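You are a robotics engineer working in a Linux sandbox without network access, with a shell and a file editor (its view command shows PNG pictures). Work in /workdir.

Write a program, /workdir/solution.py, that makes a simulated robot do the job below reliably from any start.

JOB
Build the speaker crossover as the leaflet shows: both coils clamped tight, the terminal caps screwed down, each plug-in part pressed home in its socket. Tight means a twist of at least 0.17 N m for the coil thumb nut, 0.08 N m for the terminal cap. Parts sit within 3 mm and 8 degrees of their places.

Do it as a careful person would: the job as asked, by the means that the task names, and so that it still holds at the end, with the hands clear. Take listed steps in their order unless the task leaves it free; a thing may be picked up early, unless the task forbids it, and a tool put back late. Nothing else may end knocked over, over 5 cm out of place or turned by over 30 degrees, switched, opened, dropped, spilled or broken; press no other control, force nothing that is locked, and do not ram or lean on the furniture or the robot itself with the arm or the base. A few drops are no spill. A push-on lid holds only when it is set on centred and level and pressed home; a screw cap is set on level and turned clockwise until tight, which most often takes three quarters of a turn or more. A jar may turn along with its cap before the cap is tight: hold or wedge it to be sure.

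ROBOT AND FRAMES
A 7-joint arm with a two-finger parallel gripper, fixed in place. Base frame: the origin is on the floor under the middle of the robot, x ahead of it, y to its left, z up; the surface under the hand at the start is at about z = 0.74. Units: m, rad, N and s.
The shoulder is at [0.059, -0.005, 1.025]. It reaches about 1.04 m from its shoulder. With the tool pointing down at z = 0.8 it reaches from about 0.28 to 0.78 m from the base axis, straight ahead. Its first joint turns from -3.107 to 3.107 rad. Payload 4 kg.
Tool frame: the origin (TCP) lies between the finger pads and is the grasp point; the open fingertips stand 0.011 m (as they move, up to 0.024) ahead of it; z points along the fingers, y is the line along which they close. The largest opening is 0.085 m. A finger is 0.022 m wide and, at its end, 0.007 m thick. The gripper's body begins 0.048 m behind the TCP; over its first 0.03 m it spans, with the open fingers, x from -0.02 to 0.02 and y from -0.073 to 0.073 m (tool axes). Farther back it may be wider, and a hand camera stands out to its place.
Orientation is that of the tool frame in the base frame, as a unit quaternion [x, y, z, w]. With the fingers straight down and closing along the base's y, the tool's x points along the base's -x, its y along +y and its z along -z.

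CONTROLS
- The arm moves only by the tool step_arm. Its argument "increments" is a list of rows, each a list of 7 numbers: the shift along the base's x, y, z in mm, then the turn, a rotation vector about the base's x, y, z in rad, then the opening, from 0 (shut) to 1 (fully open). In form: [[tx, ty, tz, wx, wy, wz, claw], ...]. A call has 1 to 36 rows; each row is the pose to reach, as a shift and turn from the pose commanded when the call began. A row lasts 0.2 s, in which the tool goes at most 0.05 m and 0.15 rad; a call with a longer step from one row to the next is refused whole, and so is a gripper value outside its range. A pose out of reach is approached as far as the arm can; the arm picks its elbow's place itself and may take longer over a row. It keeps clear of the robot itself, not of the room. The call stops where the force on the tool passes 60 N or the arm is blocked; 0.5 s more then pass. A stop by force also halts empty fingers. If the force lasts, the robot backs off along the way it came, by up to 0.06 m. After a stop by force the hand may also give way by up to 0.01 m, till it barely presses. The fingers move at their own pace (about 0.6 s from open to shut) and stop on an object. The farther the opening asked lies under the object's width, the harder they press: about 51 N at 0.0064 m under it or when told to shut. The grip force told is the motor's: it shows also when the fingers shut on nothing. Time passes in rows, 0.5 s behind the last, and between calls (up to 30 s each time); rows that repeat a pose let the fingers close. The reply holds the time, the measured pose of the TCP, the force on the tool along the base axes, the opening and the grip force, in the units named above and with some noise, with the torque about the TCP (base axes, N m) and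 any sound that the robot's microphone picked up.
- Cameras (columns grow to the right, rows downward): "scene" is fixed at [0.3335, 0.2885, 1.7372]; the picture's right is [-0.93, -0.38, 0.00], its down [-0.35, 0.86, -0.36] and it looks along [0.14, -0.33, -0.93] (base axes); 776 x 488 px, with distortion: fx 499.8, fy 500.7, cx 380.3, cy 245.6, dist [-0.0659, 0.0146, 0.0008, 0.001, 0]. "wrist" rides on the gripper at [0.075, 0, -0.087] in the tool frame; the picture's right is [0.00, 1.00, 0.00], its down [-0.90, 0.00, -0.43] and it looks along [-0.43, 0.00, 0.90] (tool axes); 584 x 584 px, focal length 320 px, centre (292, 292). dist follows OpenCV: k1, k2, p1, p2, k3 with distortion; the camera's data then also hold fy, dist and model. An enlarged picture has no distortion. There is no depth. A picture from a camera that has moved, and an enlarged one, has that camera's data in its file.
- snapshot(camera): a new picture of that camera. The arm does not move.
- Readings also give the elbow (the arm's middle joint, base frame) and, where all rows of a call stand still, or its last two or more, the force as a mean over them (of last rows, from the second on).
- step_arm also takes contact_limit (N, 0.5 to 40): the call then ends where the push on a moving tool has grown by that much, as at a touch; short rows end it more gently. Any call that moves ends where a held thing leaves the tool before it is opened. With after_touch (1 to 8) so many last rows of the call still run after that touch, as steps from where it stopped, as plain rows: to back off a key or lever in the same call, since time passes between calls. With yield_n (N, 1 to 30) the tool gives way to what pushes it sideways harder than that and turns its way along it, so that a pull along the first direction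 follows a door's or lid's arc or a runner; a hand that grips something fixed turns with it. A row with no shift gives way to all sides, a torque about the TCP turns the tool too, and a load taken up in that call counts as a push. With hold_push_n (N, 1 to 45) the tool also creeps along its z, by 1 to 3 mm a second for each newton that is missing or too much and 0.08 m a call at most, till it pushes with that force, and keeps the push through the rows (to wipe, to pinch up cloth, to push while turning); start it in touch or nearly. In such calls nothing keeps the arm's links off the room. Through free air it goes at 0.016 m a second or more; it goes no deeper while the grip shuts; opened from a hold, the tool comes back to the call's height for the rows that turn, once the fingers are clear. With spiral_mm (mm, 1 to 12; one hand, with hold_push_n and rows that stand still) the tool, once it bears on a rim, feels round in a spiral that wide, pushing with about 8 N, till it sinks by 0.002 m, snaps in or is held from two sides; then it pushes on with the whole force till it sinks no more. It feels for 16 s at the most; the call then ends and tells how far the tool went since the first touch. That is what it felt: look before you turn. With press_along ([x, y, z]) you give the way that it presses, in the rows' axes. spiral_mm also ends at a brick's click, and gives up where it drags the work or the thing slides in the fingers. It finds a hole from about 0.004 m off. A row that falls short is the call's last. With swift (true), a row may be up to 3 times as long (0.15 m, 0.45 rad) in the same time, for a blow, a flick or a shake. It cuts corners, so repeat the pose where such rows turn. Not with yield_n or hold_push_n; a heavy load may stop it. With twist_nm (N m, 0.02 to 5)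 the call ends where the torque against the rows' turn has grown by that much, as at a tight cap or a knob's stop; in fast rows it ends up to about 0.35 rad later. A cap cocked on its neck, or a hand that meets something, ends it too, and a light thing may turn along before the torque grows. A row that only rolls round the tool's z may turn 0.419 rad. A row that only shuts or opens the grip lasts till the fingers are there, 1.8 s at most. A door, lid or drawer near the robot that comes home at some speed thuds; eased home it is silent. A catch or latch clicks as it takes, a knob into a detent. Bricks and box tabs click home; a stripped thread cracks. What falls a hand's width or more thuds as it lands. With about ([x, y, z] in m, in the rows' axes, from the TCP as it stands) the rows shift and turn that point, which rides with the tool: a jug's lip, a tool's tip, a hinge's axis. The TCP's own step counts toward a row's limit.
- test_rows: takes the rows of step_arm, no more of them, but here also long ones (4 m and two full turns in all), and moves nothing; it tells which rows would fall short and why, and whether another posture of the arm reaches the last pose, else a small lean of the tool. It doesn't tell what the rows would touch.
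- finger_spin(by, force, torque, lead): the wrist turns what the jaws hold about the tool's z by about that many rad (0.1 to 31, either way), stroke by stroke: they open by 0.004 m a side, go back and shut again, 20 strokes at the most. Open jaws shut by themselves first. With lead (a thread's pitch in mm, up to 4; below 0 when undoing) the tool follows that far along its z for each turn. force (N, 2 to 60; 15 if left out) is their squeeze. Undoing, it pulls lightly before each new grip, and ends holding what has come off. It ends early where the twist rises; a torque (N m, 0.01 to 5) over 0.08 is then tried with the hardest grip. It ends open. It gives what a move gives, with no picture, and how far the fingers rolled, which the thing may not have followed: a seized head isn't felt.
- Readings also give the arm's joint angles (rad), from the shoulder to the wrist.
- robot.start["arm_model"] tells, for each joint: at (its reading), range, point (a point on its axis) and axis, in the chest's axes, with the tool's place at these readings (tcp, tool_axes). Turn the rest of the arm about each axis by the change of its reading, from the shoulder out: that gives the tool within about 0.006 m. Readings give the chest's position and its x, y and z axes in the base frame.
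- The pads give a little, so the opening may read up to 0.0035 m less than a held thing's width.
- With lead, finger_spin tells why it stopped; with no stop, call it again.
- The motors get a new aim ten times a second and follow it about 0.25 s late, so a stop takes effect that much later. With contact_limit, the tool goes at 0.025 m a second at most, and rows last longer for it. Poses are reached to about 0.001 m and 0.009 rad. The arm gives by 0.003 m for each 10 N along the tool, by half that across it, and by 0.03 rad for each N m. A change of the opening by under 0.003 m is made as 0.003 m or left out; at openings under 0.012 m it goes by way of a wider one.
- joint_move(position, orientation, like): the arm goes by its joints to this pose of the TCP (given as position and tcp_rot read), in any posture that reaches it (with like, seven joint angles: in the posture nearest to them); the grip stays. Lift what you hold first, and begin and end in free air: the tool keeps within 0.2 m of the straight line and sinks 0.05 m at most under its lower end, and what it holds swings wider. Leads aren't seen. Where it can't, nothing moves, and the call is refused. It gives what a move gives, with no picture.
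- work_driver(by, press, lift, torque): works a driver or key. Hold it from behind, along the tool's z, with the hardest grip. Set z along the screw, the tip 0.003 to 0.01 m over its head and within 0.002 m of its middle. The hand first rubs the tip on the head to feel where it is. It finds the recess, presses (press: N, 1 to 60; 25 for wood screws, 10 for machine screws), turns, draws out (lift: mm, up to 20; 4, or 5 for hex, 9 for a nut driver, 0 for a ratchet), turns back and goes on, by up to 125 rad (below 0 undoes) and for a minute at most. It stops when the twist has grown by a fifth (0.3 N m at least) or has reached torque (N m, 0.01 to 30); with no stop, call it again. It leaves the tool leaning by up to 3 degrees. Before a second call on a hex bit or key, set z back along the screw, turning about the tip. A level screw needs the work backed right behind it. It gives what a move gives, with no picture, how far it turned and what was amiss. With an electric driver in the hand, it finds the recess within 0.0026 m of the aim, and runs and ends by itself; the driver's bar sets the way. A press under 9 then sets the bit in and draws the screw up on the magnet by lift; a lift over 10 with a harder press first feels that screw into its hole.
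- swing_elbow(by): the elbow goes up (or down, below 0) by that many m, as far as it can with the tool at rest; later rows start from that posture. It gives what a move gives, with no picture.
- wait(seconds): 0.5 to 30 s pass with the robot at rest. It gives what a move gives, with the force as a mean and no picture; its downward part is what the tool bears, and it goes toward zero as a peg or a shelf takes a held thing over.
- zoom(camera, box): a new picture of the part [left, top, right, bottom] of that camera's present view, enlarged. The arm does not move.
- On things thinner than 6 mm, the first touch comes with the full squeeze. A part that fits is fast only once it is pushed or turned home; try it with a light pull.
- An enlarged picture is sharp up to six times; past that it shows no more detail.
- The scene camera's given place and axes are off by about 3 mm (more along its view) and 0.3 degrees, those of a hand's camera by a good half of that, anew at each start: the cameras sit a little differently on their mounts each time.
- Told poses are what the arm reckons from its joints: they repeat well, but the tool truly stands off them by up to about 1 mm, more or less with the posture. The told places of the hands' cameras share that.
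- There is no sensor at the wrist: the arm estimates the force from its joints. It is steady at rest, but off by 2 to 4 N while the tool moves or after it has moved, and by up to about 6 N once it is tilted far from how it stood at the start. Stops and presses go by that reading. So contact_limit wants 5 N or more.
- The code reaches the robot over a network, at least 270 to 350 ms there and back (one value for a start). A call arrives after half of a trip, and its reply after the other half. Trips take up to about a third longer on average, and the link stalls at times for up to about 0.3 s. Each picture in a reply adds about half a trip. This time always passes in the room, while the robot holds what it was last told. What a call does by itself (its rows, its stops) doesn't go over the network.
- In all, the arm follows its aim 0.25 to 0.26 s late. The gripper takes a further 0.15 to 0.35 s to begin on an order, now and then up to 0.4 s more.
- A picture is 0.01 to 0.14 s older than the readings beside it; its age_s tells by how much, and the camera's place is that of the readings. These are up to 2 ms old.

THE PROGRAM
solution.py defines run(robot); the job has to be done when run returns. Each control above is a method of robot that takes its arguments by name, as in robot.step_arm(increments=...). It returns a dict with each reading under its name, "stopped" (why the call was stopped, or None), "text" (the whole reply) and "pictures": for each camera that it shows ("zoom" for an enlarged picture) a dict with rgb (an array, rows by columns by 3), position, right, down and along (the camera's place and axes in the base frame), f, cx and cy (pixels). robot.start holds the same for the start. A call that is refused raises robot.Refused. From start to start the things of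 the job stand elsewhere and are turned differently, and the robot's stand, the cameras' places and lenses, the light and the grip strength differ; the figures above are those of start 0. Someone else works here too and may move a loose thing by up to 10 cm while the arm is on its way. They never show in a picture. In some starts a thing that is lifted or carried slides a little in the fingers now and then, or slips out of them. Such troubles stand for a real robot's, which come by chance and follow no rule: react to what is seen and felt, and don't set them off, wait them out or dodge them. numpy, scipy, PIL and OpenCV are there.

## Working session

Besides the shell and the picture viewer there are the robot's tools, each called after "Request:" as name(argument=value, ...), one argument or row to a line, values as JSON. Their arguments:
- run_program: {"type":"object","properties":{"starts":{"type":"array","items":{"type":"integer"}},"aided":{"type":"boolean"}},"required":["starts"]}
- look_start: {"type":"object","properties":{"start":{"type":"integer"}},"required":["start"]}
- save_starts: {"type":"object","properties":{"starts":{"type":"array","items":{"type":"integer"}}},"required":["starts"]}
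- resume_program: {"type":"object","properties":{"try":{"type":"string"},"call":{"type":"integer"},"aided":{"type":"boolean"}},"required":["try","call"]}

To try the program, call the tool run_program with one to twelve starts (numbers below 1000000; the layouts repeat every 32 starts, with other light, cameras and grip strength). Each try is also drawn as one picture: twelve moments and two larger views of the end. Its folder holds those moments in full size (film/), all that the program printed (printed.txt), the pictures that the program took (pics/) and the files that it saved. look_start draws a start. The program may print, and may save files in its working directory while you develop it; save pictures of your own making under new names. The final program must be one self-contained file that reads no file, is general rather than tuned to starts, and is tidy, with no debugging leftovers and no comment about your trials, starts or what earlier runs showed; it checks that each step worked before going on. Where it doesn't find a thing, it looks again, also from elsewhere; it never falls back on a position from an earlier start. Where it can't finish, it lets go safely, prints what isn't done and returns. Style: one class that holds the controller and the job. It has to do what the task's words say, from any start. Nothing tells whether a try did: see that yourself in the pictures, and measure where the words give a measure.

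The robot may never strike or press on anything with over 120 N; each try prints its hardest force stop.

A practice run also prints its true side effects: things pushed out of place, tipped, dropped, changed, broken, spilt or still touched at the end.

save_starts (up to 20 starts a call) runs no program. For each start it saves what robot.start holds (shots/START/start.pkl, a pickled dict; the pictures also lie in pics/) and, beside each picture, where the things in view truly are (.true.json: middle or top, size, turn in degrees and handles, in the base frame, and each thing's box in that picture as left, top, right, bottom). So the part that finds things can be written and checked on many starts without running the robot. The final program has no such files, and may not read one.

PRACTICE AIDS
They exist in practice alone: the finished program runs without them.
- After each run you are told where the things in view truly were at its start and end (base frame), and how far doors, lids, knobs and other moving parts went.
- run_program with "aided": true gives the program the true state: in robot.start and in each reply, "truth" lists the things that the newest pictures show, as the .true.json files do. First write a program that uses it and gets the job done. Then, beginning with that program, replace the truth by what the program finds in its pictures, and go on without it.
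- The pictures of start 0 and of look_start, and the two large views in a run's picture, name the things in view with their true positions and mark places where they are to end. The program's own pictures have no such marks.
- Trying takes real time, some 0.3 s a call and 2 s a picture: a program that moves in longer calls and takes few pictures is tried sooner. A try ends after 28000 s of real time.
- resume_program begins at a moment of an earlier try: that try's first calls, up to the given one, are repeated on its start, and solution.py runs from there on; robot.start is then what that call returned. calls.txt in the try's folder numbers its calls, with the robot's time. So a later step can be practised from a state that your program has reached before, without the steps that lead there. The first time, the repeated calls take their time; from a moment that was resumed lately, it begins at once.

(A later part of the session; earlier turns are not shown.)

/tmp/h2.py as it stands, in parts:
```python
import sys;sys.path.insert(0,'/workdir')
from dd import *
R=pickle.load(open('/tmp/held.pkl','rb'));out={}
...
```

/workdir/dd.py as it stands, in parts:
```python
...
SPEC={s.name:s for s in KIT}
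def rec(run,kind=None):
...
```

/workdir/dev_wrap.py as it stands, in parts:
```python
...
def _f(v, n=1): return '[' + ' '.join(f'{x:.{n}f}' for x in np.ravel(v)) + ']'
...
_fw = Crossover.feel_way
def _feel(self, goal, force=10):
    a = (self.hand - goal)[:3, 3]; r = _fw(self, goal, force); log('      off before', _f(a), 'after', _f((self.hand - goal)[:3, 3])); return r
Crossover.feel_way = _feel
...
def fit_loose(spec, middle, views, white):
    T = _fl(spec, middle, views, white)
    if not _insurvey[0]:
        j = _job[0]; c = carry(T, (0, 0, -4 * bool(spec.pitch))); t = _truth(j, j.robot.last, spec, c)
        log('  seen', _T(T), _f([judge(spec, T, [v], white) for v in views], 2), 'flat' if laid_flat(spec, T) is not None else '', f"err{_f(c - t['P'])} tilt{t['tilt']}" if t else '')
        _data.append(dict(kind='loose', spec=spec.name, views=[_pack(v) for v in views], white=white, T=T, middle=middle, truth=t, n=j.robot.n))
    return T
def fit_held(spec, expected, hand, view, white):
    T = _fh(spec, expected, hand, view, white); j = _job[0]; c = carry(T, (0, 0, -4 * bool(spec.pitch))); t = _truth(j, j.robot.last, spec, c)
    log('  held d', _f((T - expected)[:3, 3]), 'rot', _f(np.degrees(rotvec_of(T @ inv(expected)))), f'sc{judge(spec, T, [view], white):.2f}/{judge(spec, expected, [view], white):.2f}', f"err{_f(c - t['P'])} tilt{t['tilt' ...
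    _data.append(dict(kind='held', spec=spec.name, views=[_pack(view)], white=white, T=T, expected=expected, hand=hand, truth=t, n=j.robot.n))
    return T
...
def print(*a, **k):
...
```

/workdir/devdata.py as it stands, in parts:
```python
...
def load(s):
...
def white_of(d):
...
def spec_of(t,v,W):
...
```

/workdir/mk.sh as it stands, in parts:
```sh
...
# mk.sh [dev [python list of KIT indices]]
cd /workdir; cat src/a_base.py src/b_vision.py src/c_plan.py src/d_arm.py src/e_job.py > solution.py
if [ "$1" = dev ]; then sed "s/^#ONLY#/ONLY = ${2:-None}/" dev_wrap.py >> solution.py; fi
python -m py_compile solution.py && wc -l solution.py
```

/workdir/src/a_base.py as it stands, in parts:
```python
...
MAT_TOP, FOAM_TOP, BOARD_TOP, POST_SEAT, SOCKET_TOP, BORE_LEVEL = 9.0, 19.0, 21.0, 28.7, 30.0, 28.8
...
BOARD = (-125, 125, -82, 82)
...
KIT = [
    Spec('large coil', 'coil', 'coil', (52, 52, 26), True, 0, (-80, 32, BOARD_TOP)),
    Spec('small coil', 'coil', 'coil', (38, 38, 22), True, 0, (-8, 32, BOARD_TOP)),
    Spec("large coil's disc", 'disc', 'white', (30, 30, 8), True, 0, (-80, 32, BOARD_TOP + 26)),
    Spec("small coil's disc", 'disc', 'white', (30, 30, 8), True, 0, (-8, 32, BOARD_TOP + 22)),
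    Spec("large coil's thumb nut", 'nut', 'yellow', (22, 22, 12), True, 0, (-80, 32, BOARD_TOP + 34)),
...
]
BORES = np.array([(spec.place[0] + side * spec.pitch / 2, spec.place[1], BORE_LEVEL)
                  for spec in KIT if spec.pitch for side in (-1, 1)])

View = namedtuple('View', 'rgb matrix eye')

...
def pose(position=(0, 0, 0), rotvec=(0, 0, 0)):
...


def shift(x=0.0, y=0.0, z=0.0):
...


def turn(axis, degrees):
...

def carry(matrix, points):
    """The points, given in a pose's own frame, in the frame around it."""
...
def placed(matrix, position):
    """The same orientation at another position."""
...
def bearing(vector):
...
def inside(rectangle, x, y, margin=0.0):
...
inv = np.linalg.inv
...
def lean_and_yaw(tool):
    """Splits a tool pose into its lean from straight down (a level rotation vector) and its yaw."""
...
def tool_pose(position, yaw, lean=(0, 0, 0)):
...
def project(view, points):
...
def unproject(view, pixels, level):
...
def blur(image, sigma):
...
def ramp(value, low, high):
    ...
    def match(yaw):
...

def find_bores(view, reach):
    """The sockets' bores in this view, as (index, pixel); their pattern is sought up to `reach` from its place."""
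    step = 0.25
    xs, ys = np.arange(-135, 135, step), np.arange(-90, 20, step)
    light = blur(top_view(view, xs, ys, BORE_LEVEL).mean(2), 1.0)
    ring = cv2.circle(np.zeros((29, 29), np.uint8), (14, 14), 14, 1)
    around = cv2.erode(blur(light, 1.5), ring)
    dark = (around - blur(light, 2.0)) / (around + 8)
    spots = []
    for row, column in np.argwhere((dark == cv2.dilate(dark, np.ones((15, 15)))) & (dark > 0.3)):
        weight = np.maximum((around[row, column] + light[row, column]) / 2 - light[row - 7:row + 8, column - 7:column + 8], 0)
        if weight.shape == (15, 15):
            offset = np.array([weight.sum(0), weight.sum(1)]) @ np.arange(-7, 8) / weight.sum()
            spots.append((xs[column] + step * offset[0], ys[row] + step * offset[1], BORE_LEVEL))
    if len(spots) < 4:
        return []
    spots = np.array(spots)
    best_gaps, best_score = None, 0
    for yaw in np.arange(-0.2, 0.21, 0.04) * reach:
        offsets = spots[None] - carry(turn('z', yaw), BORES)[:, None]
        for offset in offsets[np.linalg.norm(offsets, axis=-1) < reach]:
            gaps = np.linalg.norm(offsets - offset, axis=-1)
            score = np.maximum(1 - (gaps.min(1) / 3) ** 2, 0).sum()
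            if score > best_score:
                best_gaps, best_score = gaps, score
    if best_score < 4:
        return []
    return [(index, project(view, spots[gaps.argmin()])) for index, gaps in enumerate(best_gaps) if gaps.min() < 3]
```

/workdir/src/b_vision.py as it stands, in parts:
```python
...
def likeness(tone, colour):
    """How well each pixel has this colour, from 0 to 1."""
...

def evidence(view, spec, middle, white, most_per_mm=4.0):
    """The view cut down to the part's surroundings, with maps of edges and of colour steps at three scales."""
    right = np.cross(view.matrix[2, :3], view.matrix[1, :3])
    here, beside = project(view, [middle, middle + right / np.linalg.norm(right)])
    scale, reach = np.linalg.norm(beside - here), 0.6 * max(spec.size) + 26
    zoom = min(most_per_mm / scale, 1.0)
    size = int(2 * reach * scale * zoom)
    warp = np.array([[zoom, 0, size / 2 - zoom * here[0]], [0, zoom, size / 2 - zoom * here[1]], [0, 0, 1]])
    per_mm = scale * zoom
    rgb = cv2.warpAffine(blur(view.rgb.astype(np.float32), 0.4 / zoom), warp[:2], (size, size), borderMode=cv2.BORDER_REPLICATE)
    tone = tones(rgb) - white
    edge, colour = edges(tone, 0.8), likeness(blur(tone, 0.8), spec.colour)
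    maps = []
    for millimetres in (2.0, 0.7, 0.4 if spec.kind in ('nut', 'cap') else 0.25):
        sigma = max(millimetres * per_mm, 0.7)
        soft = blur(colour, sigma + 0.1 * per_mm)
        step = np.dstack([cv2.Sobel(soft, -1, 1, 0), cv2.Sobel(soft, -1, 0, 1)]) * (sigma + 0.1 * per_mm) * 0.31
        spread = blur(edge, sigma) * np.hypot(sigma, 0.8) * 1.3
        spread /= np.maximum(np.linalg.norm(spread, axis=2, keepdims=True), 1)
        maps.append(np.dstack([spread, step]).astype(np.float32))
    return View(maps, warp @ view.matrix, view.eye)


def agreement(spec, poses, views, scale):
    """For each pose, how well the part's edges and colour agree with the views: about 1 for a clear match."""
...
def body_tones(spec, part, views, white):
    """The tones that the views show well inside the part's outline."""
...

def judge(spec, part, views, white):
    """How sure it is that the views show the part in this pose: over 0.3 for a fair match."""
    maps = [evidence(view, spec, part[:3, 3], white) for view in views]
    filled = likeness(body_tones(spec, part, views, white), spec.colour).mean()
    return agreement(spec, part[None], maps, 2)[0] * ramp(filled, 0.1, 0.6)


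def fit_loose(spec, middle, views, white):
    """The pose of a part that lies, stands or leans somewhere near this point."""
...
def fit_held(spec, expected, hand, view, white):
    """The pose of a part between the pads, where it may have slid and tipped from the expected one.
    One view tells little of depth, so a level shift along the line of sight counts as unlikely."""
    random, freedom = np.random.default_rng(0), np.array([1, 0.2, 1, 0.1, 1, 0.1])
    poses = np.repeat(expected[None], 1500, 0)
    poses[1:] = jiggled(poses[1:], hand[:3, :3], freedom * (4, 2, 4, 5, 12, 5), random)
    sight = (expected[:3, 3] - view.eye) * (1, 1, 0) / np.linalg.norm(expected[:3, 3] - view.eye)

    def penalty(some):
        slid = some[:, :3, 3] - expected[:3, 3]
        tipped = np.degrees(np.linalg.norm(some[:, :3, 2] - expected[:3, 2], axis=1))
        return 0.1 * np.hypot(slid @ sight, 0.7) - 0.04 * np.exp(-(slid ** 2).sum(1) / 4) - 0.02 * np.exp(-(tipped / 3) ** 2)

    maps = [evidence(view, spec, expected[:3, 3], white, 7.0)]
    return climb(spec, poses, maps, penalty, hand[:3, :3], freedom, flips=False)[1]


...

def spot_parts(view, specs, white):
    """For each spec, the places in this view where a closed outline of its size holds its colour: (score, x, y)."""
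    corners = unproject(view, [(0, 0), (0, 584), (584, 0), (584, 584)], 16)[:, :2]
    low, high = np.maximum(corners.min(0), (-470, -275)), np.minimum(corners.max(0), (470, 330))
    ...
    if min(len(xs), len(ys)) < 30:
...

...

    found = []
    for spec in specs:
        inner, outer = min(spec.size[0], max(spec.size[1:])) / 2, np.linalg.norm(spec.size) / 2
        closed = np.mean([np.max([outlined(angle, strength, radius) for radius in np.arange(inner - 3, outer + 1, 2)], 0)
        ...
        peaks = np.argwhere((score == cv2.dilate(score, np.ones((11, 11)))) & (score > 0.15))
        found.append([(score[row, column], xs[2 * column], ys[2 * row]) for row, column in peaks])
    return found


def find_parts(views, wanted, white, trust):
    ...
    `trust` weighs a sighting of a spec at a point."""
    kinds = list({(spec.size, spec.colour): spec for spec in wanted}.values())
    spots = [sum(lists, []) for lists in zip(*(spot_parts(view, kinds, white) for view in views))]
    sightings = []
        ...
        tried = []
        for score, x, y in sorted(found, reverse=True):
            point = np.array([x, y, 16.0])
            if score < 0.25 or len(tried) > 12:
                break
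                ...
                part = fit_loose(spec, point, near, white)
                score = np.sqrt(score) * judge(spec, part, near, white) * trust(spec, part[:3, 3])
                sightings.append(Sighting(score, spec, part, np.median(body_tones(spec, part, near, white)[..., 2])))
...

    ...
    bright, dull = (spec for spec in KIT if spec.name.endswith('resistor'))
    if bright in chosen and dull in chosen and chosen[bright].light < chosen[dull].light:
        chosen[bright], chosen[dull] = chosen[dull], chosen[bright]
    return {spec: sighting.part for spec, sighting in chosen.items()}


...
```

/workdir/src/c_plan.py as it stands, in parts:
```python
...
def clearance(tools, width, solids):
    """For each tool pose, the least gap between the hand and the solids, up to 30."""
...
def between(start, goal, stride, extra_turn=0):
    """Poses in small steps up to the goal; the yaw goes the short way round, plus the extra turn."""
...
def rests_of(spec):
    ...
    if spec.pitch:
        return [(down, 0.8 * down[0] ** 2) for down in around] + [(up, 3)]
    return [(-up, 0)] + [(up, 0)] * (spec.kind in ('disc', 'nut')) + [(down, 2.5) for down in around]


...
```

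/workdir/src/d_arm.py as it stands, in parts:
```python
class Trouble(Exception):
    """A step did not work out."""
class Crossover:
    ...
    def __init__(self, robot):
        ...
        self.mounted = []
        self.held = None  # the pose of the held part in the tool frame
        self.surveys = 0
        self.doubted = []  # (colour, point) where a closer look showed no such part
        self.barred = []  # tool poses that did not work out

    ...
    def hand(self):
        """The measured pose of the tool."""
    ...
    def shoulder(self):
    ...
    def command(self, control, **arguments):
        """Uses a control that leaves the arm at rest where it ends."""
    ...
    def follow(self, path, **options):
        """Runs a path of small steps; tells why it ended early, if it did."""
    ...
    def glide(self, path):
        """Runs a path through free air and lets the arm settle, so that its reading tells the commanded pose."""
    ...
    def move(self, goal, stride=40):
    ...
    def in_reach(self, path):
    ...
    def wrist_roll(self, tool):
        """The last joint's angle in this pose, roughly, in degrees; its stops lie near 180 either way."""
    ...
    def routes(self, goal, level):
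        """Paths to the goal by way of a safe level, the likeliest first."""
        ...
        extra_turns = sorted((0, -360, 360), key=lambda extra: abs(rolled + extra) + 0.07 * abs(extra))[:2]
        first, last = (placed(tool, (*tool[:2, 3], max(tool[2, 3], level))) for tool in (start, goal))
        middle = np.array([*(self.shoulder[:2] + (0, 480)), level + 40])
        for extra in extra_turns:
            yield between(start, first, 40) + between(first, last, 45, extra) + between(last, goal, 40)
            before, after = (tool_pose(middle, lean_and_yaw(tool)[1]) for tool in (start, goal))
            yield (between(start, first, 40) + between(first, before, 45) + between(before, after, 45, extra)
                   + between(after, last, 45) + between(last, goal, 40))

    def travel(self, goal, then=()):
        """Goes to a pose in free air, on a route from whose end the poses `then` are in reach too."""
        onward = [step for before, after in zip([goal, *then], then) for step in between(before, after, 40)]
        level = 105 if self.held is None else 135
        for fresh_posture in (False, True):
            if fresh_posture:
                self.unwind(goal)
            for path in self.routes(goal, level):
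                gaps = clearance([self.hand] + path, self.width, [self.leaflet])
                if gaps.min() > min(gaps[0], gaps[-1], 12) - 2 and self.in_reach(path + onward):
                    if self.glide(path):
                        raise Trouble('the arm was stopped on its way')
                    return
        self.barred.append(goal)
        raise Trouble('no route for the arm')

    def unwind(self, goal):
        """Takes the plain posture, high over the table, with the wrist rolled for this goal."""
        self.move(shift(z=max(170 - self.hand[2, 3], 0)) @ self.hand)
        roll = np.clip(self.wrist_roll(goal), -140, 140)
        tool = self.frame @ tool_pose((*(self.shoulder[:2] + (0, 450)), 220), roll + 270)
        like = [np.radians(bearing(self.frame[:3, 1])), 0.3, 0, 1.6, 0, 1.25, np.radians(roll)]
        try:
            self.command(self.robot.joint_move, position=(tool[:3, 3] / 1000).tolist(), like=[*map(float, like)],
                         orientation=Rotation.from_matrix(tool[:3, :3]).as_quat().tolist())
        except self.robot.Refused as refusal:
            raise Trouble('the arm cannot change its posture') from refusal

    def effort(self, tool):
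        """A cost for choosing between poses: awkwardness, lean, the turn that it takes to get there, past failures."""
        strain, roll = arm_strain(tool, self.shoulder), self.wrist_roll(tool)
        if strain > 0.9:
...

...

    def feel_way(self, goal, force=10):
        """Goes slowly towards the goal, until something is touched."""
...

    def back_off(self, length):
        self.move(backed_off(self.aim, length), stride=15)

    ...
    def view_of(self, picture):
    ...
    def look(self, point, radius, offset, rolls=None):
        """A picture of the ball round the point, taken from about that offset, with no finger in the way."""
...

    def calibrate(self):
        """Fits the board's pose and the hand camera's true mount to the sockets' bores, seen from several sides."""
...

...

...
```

View /workdir/pics/a.png

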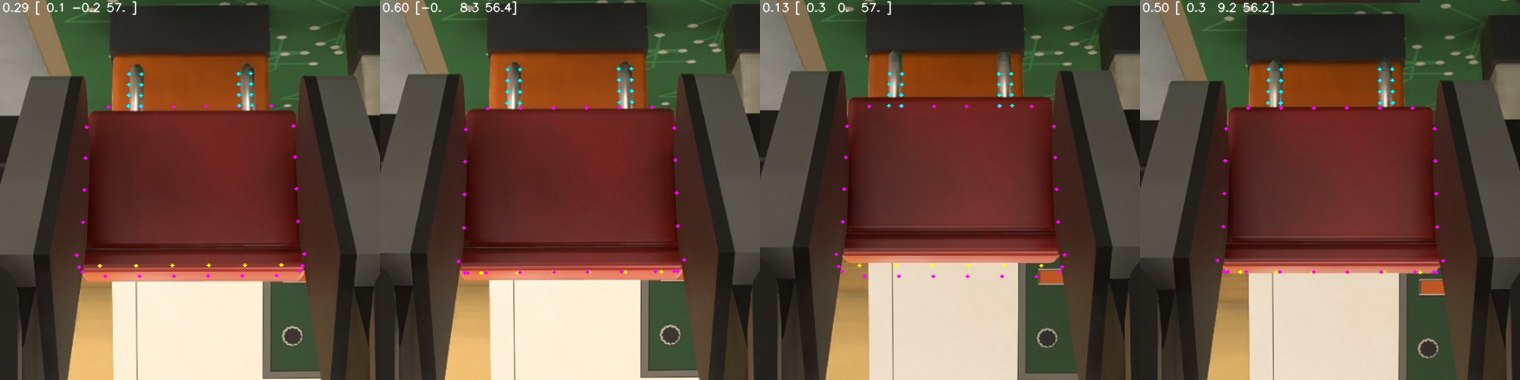

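```bash
cd /workdir; sed 's/^from dd import \*/from dd import *\nimport dd\ndd.likeness=lambda t,c:0*t[...,0]/' /tmp/h2.py > /tmp/h2b.py; OMP_NUM_THREADS=1 python /tmp/h2b.py
```

```text
020_start9 1400 fuse [ 0.5 -0.8  0.4] 2.9 3 [ 0.3  0.3 -1.6]
020_start9 1475 fuse [ 0.3 -1.7 -0.2] 3.0 3 [ 0.   0.1 -1.9]
022_start0 109 white resistor [ 0.5 -0.5 -0.2] 6.1 9 [ 0.4  0.  -0.6]
022_start0 193 fuse [0.5 0.2 0.4] 9.8 8 [ 0.3 -0.2  1.4]
022_start0 276 midrange capacitor [ 0.4  0.3 -0. ] 8.2 7 [ 0.2 -0.1 -0. ]
022_start9 110 white resistor [ 0.3 -0.2 -0.2] 7.4 8 [-0.1 -0.   0.2]
022_start9 159 fuse [ 0.4  0.1 -0.7] 88.4 88 [ 0.1  0.4 -0.6]
022_start9 183 fuse [ 0.1  0.2 -0.1] 87.8 88 [-0.2  0.4 -0.6]
022_start9 249 fuse [-0.9  0.1  0.2] 7.6 6 [-0.  -0.3  0.7]
022_start9 318 midrange capacitor [ 0.   0.3 -1.4] 24.4 15 [-0.1  0.2  0.9]
coil 9 [-0.1  0.1  0.6  0.4] [0.2 0.4 0.5 0.5]
disc 8 [ 0.1 -0.   0.3  0.6] [0.3 0.3 0.7 0.5]
nut 13 [ 0.  -0.1  0.4  0.6] [0.4 0.4 0.5 0.7]
cap 6 [0.2 0.  0.2 0.6] [0.3 0.2 0.1 0.2]
plug 33 [ 0.  -0.1 -0.   0.7] [0.4 0.6 0.5 1.8]
```

```bash
cd /workdir; python - <<'E'
p='src/b_vision.py'; s=open(p).read()
s=s.replace('''def evidence(view, spec, middle, white, most_per_mm=4.0):
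    """The view cut down to the part's surroundings, with maps of edges and of colour steps at three scales."""''','''def evidence(view, spec, middle, white, in_hand=False):
    """The view cut down to the part's surroundings, with maps of edges and of colour steps at three scales.
    A part in the hand is seen more finely, but its colour is lost in the hand's shadow."""''').replace("min(most_per_mm / scale, 1.0)","min((7.0 if in_hand else 4.0) / scale, 1.0)")
s=s.replace("likeness(blur(tone, 0.8), spec.colour)\n    maps","likeness(blur(tone, 0.8), spec.colour) * (not in_hand)\n    maps").replace("white, 7.0)]","white, in_hand=True)]")
open(p,'w').write(s)
E
cat > /tmp/b1.py <<'E'
import sys;sys.path.insert(0,'/workdir')
from dd import *
for s in (0,3,9,11,15):
    o=[]
    S=rec(f'020_start{s}','survey')
    for r in [S[0],S[len(S)//2],S[-1]]:
        A=[];B=[]
        for v in r['views']:
            for i,px in find_bores(v,12): A.append(BORES[i]);B.append(unproject(v,px,BORE_LEVEL))
        if len(A)<4: o.append('-');continue
        A=np.array(A);B=np.array(B)
        f=least_squares(lambda x:(carry(pose((x[0],x[1],0),(0,0,np.radians(x[2]))),A)-B).ravel(),[0,0,0],loss='soft_l1')
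        o.append(f"#{r['n']} n{len(A)} {f.x}")
    print(s,o)
import devdata as D
for s in D.FILES:
    d=D.load(s);W=D.white_of(d);o=[]
    for t,vs in d['close']:
        if 'resistor' in t['name']:
            sp=D.spec_of(t,vs[0],W);sp=SPEC[sp.name];T=fit_loose(sp,t['P'],vs,W)
            near=sorted([v for v in d['survey'] if np.abs(project(v,T[:3,3])-292).max()<270],key=lambda v:np.linalg.norm(v.eye-T[:3,3]))[:3]
            o.append(sp.name[:5]+' '+' '.join(f'{np.median(body_tones(sp,T,[v],W)[...,2]):.2f}' for v in vs+near)+' rb '+str((np.median(body_tones(sp,T,vs,W).reshape(-1,3),0)[:2]*100).round()))
    print(s,sorted(o))
E
OMP_NUM_THREADS=1 python /tmp/b1.py
```

```text
0 ['#48 n25 [ 0.1 -0.1 -0. ]', '#497 n25 [-0.1 -0.   0. ]', '#757 n25 [ 0. -0.  0.]']
3 ['#54 n20 [ 0.4 -0.4 -0.1]', '#1515 n6 [ 0.2 -0.5  0.1]', '#1755 n7 [ 0.3 -0.5  0. ]']
9 ['#48 n25 [-1.1  0.4  0.1]', '#1368 n12 [ 0. -1. -0.]', '#1609 n16 [-0.2 -1.  -0. ]']
11 ['#48 n27 [-0.2 -0.3  0.1]', '#403 n25 [-0.4 -0.3 -0. ]', '#696 n22 [-0.4 -0.2 -0.1]']
15 ['#48 n26 [-0.8 -0.2  0.1]', '#766 n6 [-0.9 -0.5  0.1]', '#1000 n8 [-1.  -0.1 -0. ]']
0 ['grey  -0.28 -0.29 -0.06 -0.10 rb [ 6. -5.]', 'white 0.27 0.32 0.38 0.43 rb [  8. -10.]']
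11 ['grey  -0.22 -0.13 -0.03 -0.11 -0.03 rb [ 7. -6.]', 'white 0.35 0.41 0.39 0.45 rb [ 5. -7.]']
13 ['grey  -0.16 -0.15 -0.02 rb [ 5. -3.]', 'white 0.26 0.27 0.41 0.41 rb [ 7. -9.]']
9 ['grey  -0.11 -0.17 0.00 0.04 rb [ 4. -2.]', 'white 0.32 0.43 0.38 rb [ 7. -7.]']
15 ['grey  -0.03 -0.02 0.02 0.08 rb [ 3. -0.]', 'white 0.40 0.34 0.49 0.39 0.42 rb [ 8. -8.]']
18 ['grey  -0.03 0.09 0.08 0.11 0.07 rb [ 4. -1.]', 'white 0.41 0.49 0.48 0.52 rb [ 8. -9.]']
21 ['grey  -0.16 -0.12 -0.08 -0.09 rb [ 6. -5.]', 'white 0.37 0.22 0.37 0.41 rb [  8. -10.]']
3 ['white 0.11 0.13 0.21 0.15 rb [ 4. -3.]', 'white 0.56 0.63 0.61 0.57 rb [-5. -4.]']
4 ['grey  -0.06 0.02 0.09 0.10 rb [ 6. -5.]', 'white 0.55 0.60 0.60 0.58 rb [ 5. -6.]']
7 ['grey  -0.07 -0.15 -0.07 -0.03 rb [ 4. -2.]', 'white 0.35 0.29 0.38 0.42 rb [ 7. -7.]']
8 ['grey  -0.20 0.05 0.03 0.10 rb [ 4. -1.]', 'white 0.48 0.44 0.47 0.55 rb [ 5. -6.]']
```

```bash
cd /workdir; grep -h "finger 20" runs/020*/log.txt | sed 's/.* g[0-9]* //;s/{.*//' | sort | uniq -c; grep -h "stops so far" runs/020*/log.txt | sed 's/.*stops so far//' | head -3; grep -ho "'heard': '[^']*'" runs/020*/log.txt | sort | uniq -c; grep -c unwind runs/020*/log.txt | tr '\n' ' '; cat /tmp/t17.py
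```

```text
     24  
     24 the grip shut on nothing 
    104 the jaws are shut, and hold nothing 
     15 the twist at the wrist rose to the torque asked for 
': '1, the hardest at 60 N'}
': '1, the hardest at 60 N'}
': '1, the hardest at 60 N'}
      9 'heard': 'snap'
      1 'heard': 'thud'
runs/020_start0/log.txt:0 runs/020_start11/log.txt:0 runs/020_start15/log.txt:0 runs/020_start3/log.txt:1 runs/020_start7/log.txt:0 runs/020_start9/log.txt:1 import sys,pickle,time,numpy as np
from multiprocessing import Pool
from types import SimpleNamespace
sys.path.insert(0,'/workdir')
exec(open('/workdir/solution.py').read())
Ls=pickle.load(open('/tmp/layouts.pkl','rb'))
def one(s):
    st=pickle.load(open(f'/workdir/shots/{s}/start.pkl','rb'));L=Ls[s]
    j=Crossover(SimpleNamespace(start=st));j.frame=L['frame'];j.leaflet=Solid(L['L'] @ turn('x', -33) @ shift(0, 47, 150), (215, 50, 153), 0)
    j.loose={sp:L['parts'][sp.name] for sp in KIT};o=[];tm=0
    for sp in KIT:
        t0=time.time()
        try:
            tool,op,w,direct=j.choose_grip(sp,j.loose[sp]);G=inv(j.loose[sp])@tool
            o.append(f"{'D' if direct else 'r' if w in sp.size[:2] and (not sp.pitch or abs(G[2,1])<.01) else 'P'+str(w)+'/'}{lean_of(tool):.0f}{'n' if op-w<10 else ''}{'!' if clearance([tool],op,j.solids(sp))[0]<1 else ''}")
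        except Trouble as e: o.append('FAIL:'+sp.name)
        tm=max(tm,time.time()-t0)
        del j.loose[sp];j.mounted.append(sp)
    return s,round(tm,1),' '.join(o)
if __name__=='__main__':
    for r in Pool(2).map(one,sorted(Ls)): print(*r)
```

```bash
cd /workdir; python - <<'E'
p='src/d_arm.py'; s=open(p).read()
s=s.replace("""        self.held = None  # the pose of the held part in the tool frame
""","""        self.carried = None  # the spec of the part last taken up
        self.held = None  # its pose in the tool frame, while it is held
""")
s=s.replace("self.doubted = []  # (colour, point) where","self.doubted = []  # (spec, point) where")
a=s.index("        first, last = (placed(tool"); b=s.index("    def effort(")
s=s[:a]+'''        first, last = (placed(tool, (*tool[:2, 3], max(tool[2, 3], level))) for tool in (start, goal))
        middle = np.array([*(self.shoulder[:2] + (0, 480)), level + 40])
        # A lean to one side decides which way round the wrist swings where it is stretched out.
        for (early, late), extra in product(((0, 0), (0.4, 0), (-0.4, 0), (0, 0.4), (0, -0.4)), extra_turns):
            up, over = (placed(pose(rotvec=(0, sway / 2, 0)) @ tool, tool[:3, 3]) for tool, sway in ((first, early), (last, late)))
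            if early == late:
                yield between(start, up, 40) + between(up, over, 45, extra) + between(over, goal, 30)
            before, after = (tool_pose(middle, lean_and_yaw(tool)[1], (0, sway, 0)) for tool, sway in ((start, early), (goal, late)))
            yield (between(start, up, 40) + between(up, before, 45) + between(before, after, 45, extra)
                   + between(after, over, 45) + between(over, goal, 30))

    def travel(self, goal, then=()):
        """Goes to a pose in free air, on a route from whose end the poses `then` are in reach too."""
        onward = [step for before, after in zip([goal, *then], then) for step in between(before, after, 40)]
        level = 105 if self.held is None else 130 if self.carried.pitch else 118
        for fresh_posture in (False, True):
            if fresh_posture:
                self.unwind(goal)
            for path in self.routes(goal, level):
                gaps = clearance([self.hand] + path, self.width, [self.leaflet])
                if gaps.min() > min(gaps[0], gaps[-1], 12) - 2 and self.in_reach(path + onward):
                    if stopped := self.glide(path):
                        raise Trouble(stopped)
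                    return
        self.barred.append(goal)
        raise Trouble('no route for the arm')

    def unwind(self, goal):
        """Takes the plain posture, high over the table, with the wrist rolled for this goal."""
        self.move(shift(z=max(170 - self.hand[2, 3], 0)) @ self.aim)
        for roll, height in product((np.clip(self.wrist_roll(goal), -140, 140), 0), (220, 340)):
            tool = self.frame @ tool_pose((*(self.shoulder[:2] + (0, 450)), height), roll + 270)
            like = [np.radians(bearing(self.frame[:3, 1])), 0.3, 0, 1.6, 0, 1.25, np.radians(roll)]
            with suppress(self.robot.Refused):
                self.command(self.robot.joint_move, position=(tool[:3, 3] / 1000).tolist(), like=[*map(float, like)],
                             orientation=Rotation.from_matrix(tool[:3, :3]).as_quat().tolist())
                return

'''+s[b:]
a=s.index("    def feel_way("); b=s.index("    def back_off(")
s=s[:a]+'''    def feel_way(self, goal, force, slowly=0):
        """Goes towards the goal until something is touched, the last stretch of this length very slowly."""
        start = self.aim
        way = (goal - start)[:3, 3]
        near = shift(*-way * min(slowly / np.linalg.norm(way), 1)) @ goal
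        stopped = self.follow(between(start, near, 4) + between(near, goal, 1), contact_limit=force)
        if stopped:
            self.lag = inv(self.hand) @ placed(goal, start[:3, 3] + way * ((self.hand - start)[:3, 3] @ way) / (way @ way))
        return stopped

'''+s[b:]
a=s.index("    def calibrate(")
s=s[:a]+'''    def calibrate(self, known):
        """Fits the board's pose and the hand camera's true mount to the free sockets' bores, seen from several sides.
        Once they are known, one look tells whether the board has been shifted."""
        rough, mount, seen = self.frame, self.camera_error, []
        bores = np.vstack([bores_of(spec) for spec in KIT if spec.pitch and spec not in self.mounted])
        spread = (5, 5, 0.05, 1, *[0.01] * 6) if known else (30, 30, 0.7, 5, 2, 2, 2, 1.2, 1.2, 1.2)

        def residuals(values):
            self.frame = rough @ pose(values[:3], (0, 0, values[3] / 100))
            self.camera_error = mount @ pose(values[4:7], values[7:] / 300)
            errors = [values / spread * 0.4]
            for picture, points, pixels in seen:
                view = self.view_of(picture)
                scale = np.linalg.norm(points - view.eye, axis=1, keepdims=True) / picture['f']
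                errors.append(((project(view, points) - pixels) * scale).ravel())
            return np.concatenate(errors)

        values = np.zeros(10)
        sign = -1 if self.wrist_roll(self.hand) > 0 else 1
        for count, roll in enumerate((-150, -60, 30, 120, 150, -20, -110, 75)):
            middle = bores.mean(0) + (np.ptp(bores[:, 0]) * 0.3 * (-1) ** count * (count > 0), 0, 0)
            height = 230 if count == 0 else 160
            picture = self.look(middle, 0.47 * height, (0, 0, height), None if known and not count else [sign * roll])
            points, pixels = find_bores(self.view_of(picture), bores, 12 if known or seen else 30)
            if len(points):
                seen.append((picture, points, pixels))
                if known and len(seen) == 1 and np.median(np.hypot(*residuals(values)[10:].reshape(-1, 2).T)) < 0.8:
                    return
                values = least_squares(residuals, values, loss='soft_l1', f_scale=0.3).x
                if np.median(np.abs(residuals(values)[10:])) < 0.4 and len(seen) >= 4:
                    return
        self.frame = rough
        if not known:
            raise Trouble('the sockets were not found')
'''
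open(p,'w').write(s)

p='src/a_base.py'; s=open(p).read()
a=s.index("BORES = np.array("); b=s.index("View = namedtuple")
s=s[:a]+"\n"+s[b:]
s=s.replace('''def find_bores(view, reach):
    """The sockets' bores in this view, as (index, pixel); their pattern is sought up to `reach` from its place."""''','''def bores_of(spec):
    return [(spec.place[0] + side * spec.pitch / 2, spec.place[1], BORE_LEVEL) for side in (-1, 1)]


def find_bores(view, bores, reach):
    """Those of the bores that this view shows, and their pixels; their pattern is sought up to `reach` from its place."""''')
a=s.index("    if len(spots) < 4:")
s=s[:a]+'''    spots = np.reshape(spots, (-1, 3))
    best_gaps, best_score = None, min(4, 0.8 * len(bores))
    for yaw in np.arange(-0.2, 0.21, 0.04) * reach:
        offsets = spots[None] - carry(turn('z', yaw), bores)[:, None]
        for offset in offsets[np.linalg.norm(offsets, axis=-1) < reach]:
            gaps = np.linalg.norm(offsets - offset, axis=-1)
            score = np.maximum(1 - (gaps.min(1) / 3) ** 2, 0).sum()
            if score > best_score:
                best_gaps, best_score = gaps, score
    if best_gaps is None:
        return [], []
    matched = best_gaps.min(1) < 3
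    return bores[matched], project(view, spots[best_gaps.argmin(1)[matched]])
'''
open(p,'w').write(s)

p='src/c_plan.py'; s=open(p).read()
s=s.replace("""        return [(down, 0.8 * down[0] ** 2) for down in around] + [(up, 3)]
    return [(-up, 0)] + [(up, 0)] * (spec.kind in ('disc', 'nut')) + [(down, 2.5) for down in around]""","""        return [(down, 0.8 * down[0] ** 2) for down in around] + [(up, 6)]
    return [(-up, 0), (up, 0 if spec.kind == 'disc' else 12)] + [(down, 6) for down in around]""")
open(p,'w').write(s)

p='src/b_vision.py'; s=open(p).read()
s=s.replace("""        found.append([(score[row, column], xs[2 * column], ys[2 * row]) for row, column in peaks])
""","""        found.append([(score[row, column], *raised(xs[2 * column], ys[2 * row])) for row, column in peaks])
""").replace("""    found = []
    for spec in specs:
        inner""","""    def raised(x, y):
        return unproject(view, project(view, (x, y, 16)), 31 if inside(BOARD, x, y) else 16)

    found = []
    for spec in specs:
        inner""").replace("holds its colour: (score, x, y).","holds its colour: (score, x, y, z).")
s=s.replace("""        for score, x, y in sorted(found, reverse=True):
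            point = np.array([x, y, 16.0])
""","""        for score, *point in sorted(found, reverse=True):
            point = np.array(point)
""")
s=s.replace("""    if bright in chosen and dull in chosen and chosen[bright].light < chosen[dull].light:
        chosen[bright], chosen[dull] = chosen[dull], chosen[bright]
""","""    if bright in wanted:
        resistors = sorted((chosen.pop(spec) for spec in (bright, dull) if spec in chosen), key=lambda sighting: sighting.light)
        chosen |= zip([bright] if len(resistors) == 1 and resistors[0].light > 0.3 else [dull, bright], resistors)
""")
s=s.replace("""    kinds = list({(spec.size, spec.colour): spec for spec in wanted}.values())
""","""    kinds = kinds_of(wanted)
""").replace('''def spot_parts(''','''def kinds_of(specs):
    """One of each set of parts that look the same."""
    return list({(spec.size, spec.colour): spec for spec in specs}.values())


def spot_parts(''')
s=s.replace('''def judge(spec, part, views, white):
    """How sure it is that the views show the part in this pose: over 0.3 for a fair match."""
    maps = [evidence(view, spec, part[:3, 3], white) for view in views]
    filled = likeness(body_tones(spec, part, views, white), spec.colour).mean()
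    return agreement(spec, part[None], maps, 2)[0] * ramp(filled, 0.1, 0.6)
''','''def filling(spec, part, views, white):
    """How much of the part has its colour, in the view with the least glare."""
    return max(likeness(body_tones(spec, part, [view], white), spec.colour).mean() for view in views)


def judge(spec, part, views, white):
    """How sure each view is to show the part in this pose: over 0.3 for a fair match."""
    scores = [agreement(spec, part[None], [evidence(view, spec, part[:3, 3], white)], 2)[0] for view in views]
    return np.array(scores) * ramp(filling(spec, part, views, white), 0.1, 0.6)
''').replace("judge(spec, part, near, white) * trust","judge(spec, part, near, white).mean() * trust")
open(p,'w').write(s)
p='dev_wrap.py'; s=open(p).read()
s=s.replace("_f([judge(spec, T, [v], white) for v in views], 2)","spec.name[:9], _f(judge(spec, T, views, white), 2)").replace(", f'sc{judge(spec, T, [view], white):.2f}/{judge(spec, expected, [view], white):.2f}'","")
s=s.replace("def _feel(self, goal, force=10):","def _feel(self, goal, force, slowly=0):").replace("_fw(self, goal, force)","_fw(self, goal, force, slowly)")
open(p,'w').write(s)
E
cat > /tmp/r1.py <<'E'
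# rivals in close-ups
import sys;sys.path.insert(0,'/workdir')
from dd import *
import devdata as D
from multiprocessing import Pool
def one(s):
    d=D.load(s);W=D.white_of(d);o=[]
    for t,vs in d['close']:
        sp=SPEC[D.spec_of(t,vs[0],W).name];T=fit_loose(sp,t['P'],vs,W);sc=judge(sp,T,vs,W)
        e,dt=D.errors(t,sp,T)
        if sp.kind=='nut': dt=np.degrees(np.arccos(T[2,2]))-t['tilt']
        riv=[]
        for k in kinds_of(KIT):
            if k.size!=sp.size and filling(sp._replace(colour=k.colour),T,vs,W)>.3:
                j=judge(k,fit_loose(k,t['P'],vs,W),vs,W)
                if j.mean()>.7*sc.mean(): riv.append(f'{k.name[:9]} {j.mean():.2f}')
        if riv or sc.min()<.3 or np.abs(e).max()>1.7 or abs(dt)>6: o.append(f'{s} {sp.name} {sc*100} e{e} dt{dt:.0f} {riv}')
    return o
for o in Pool(2).map(one,list(D.FILES)):
    for l in o: print(l)
E
time OMP_NUM_THREADS=1 python /tmp/r1.py
```

```text
0 film capacitor [67.  72.1] e[0.5 0.3 1.1] dt-0 ['small coi 0.50']
11 grey resistor [29.8 49.3] e[ 1.  -0.6  1. ] dt-0 []
9 grey resistor [25.7 44.7] e[-0.1  0.3  0.5] dt-0 []
18 film capacitor [59.7 69.5] e[-0.6  0.3  1.1] dt0 ['small coi 0.47']
7 black terminal cap [29.9 34.8] e[-0.1 -0.2  0.6] dt0 ['small coi 0.25']
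8 small coil [49.3 56.3] e[-1.8  0.9 -0.2] dt-2 []
real	1m23.682s
user	2m34.873s
sys	0m0.665s
```

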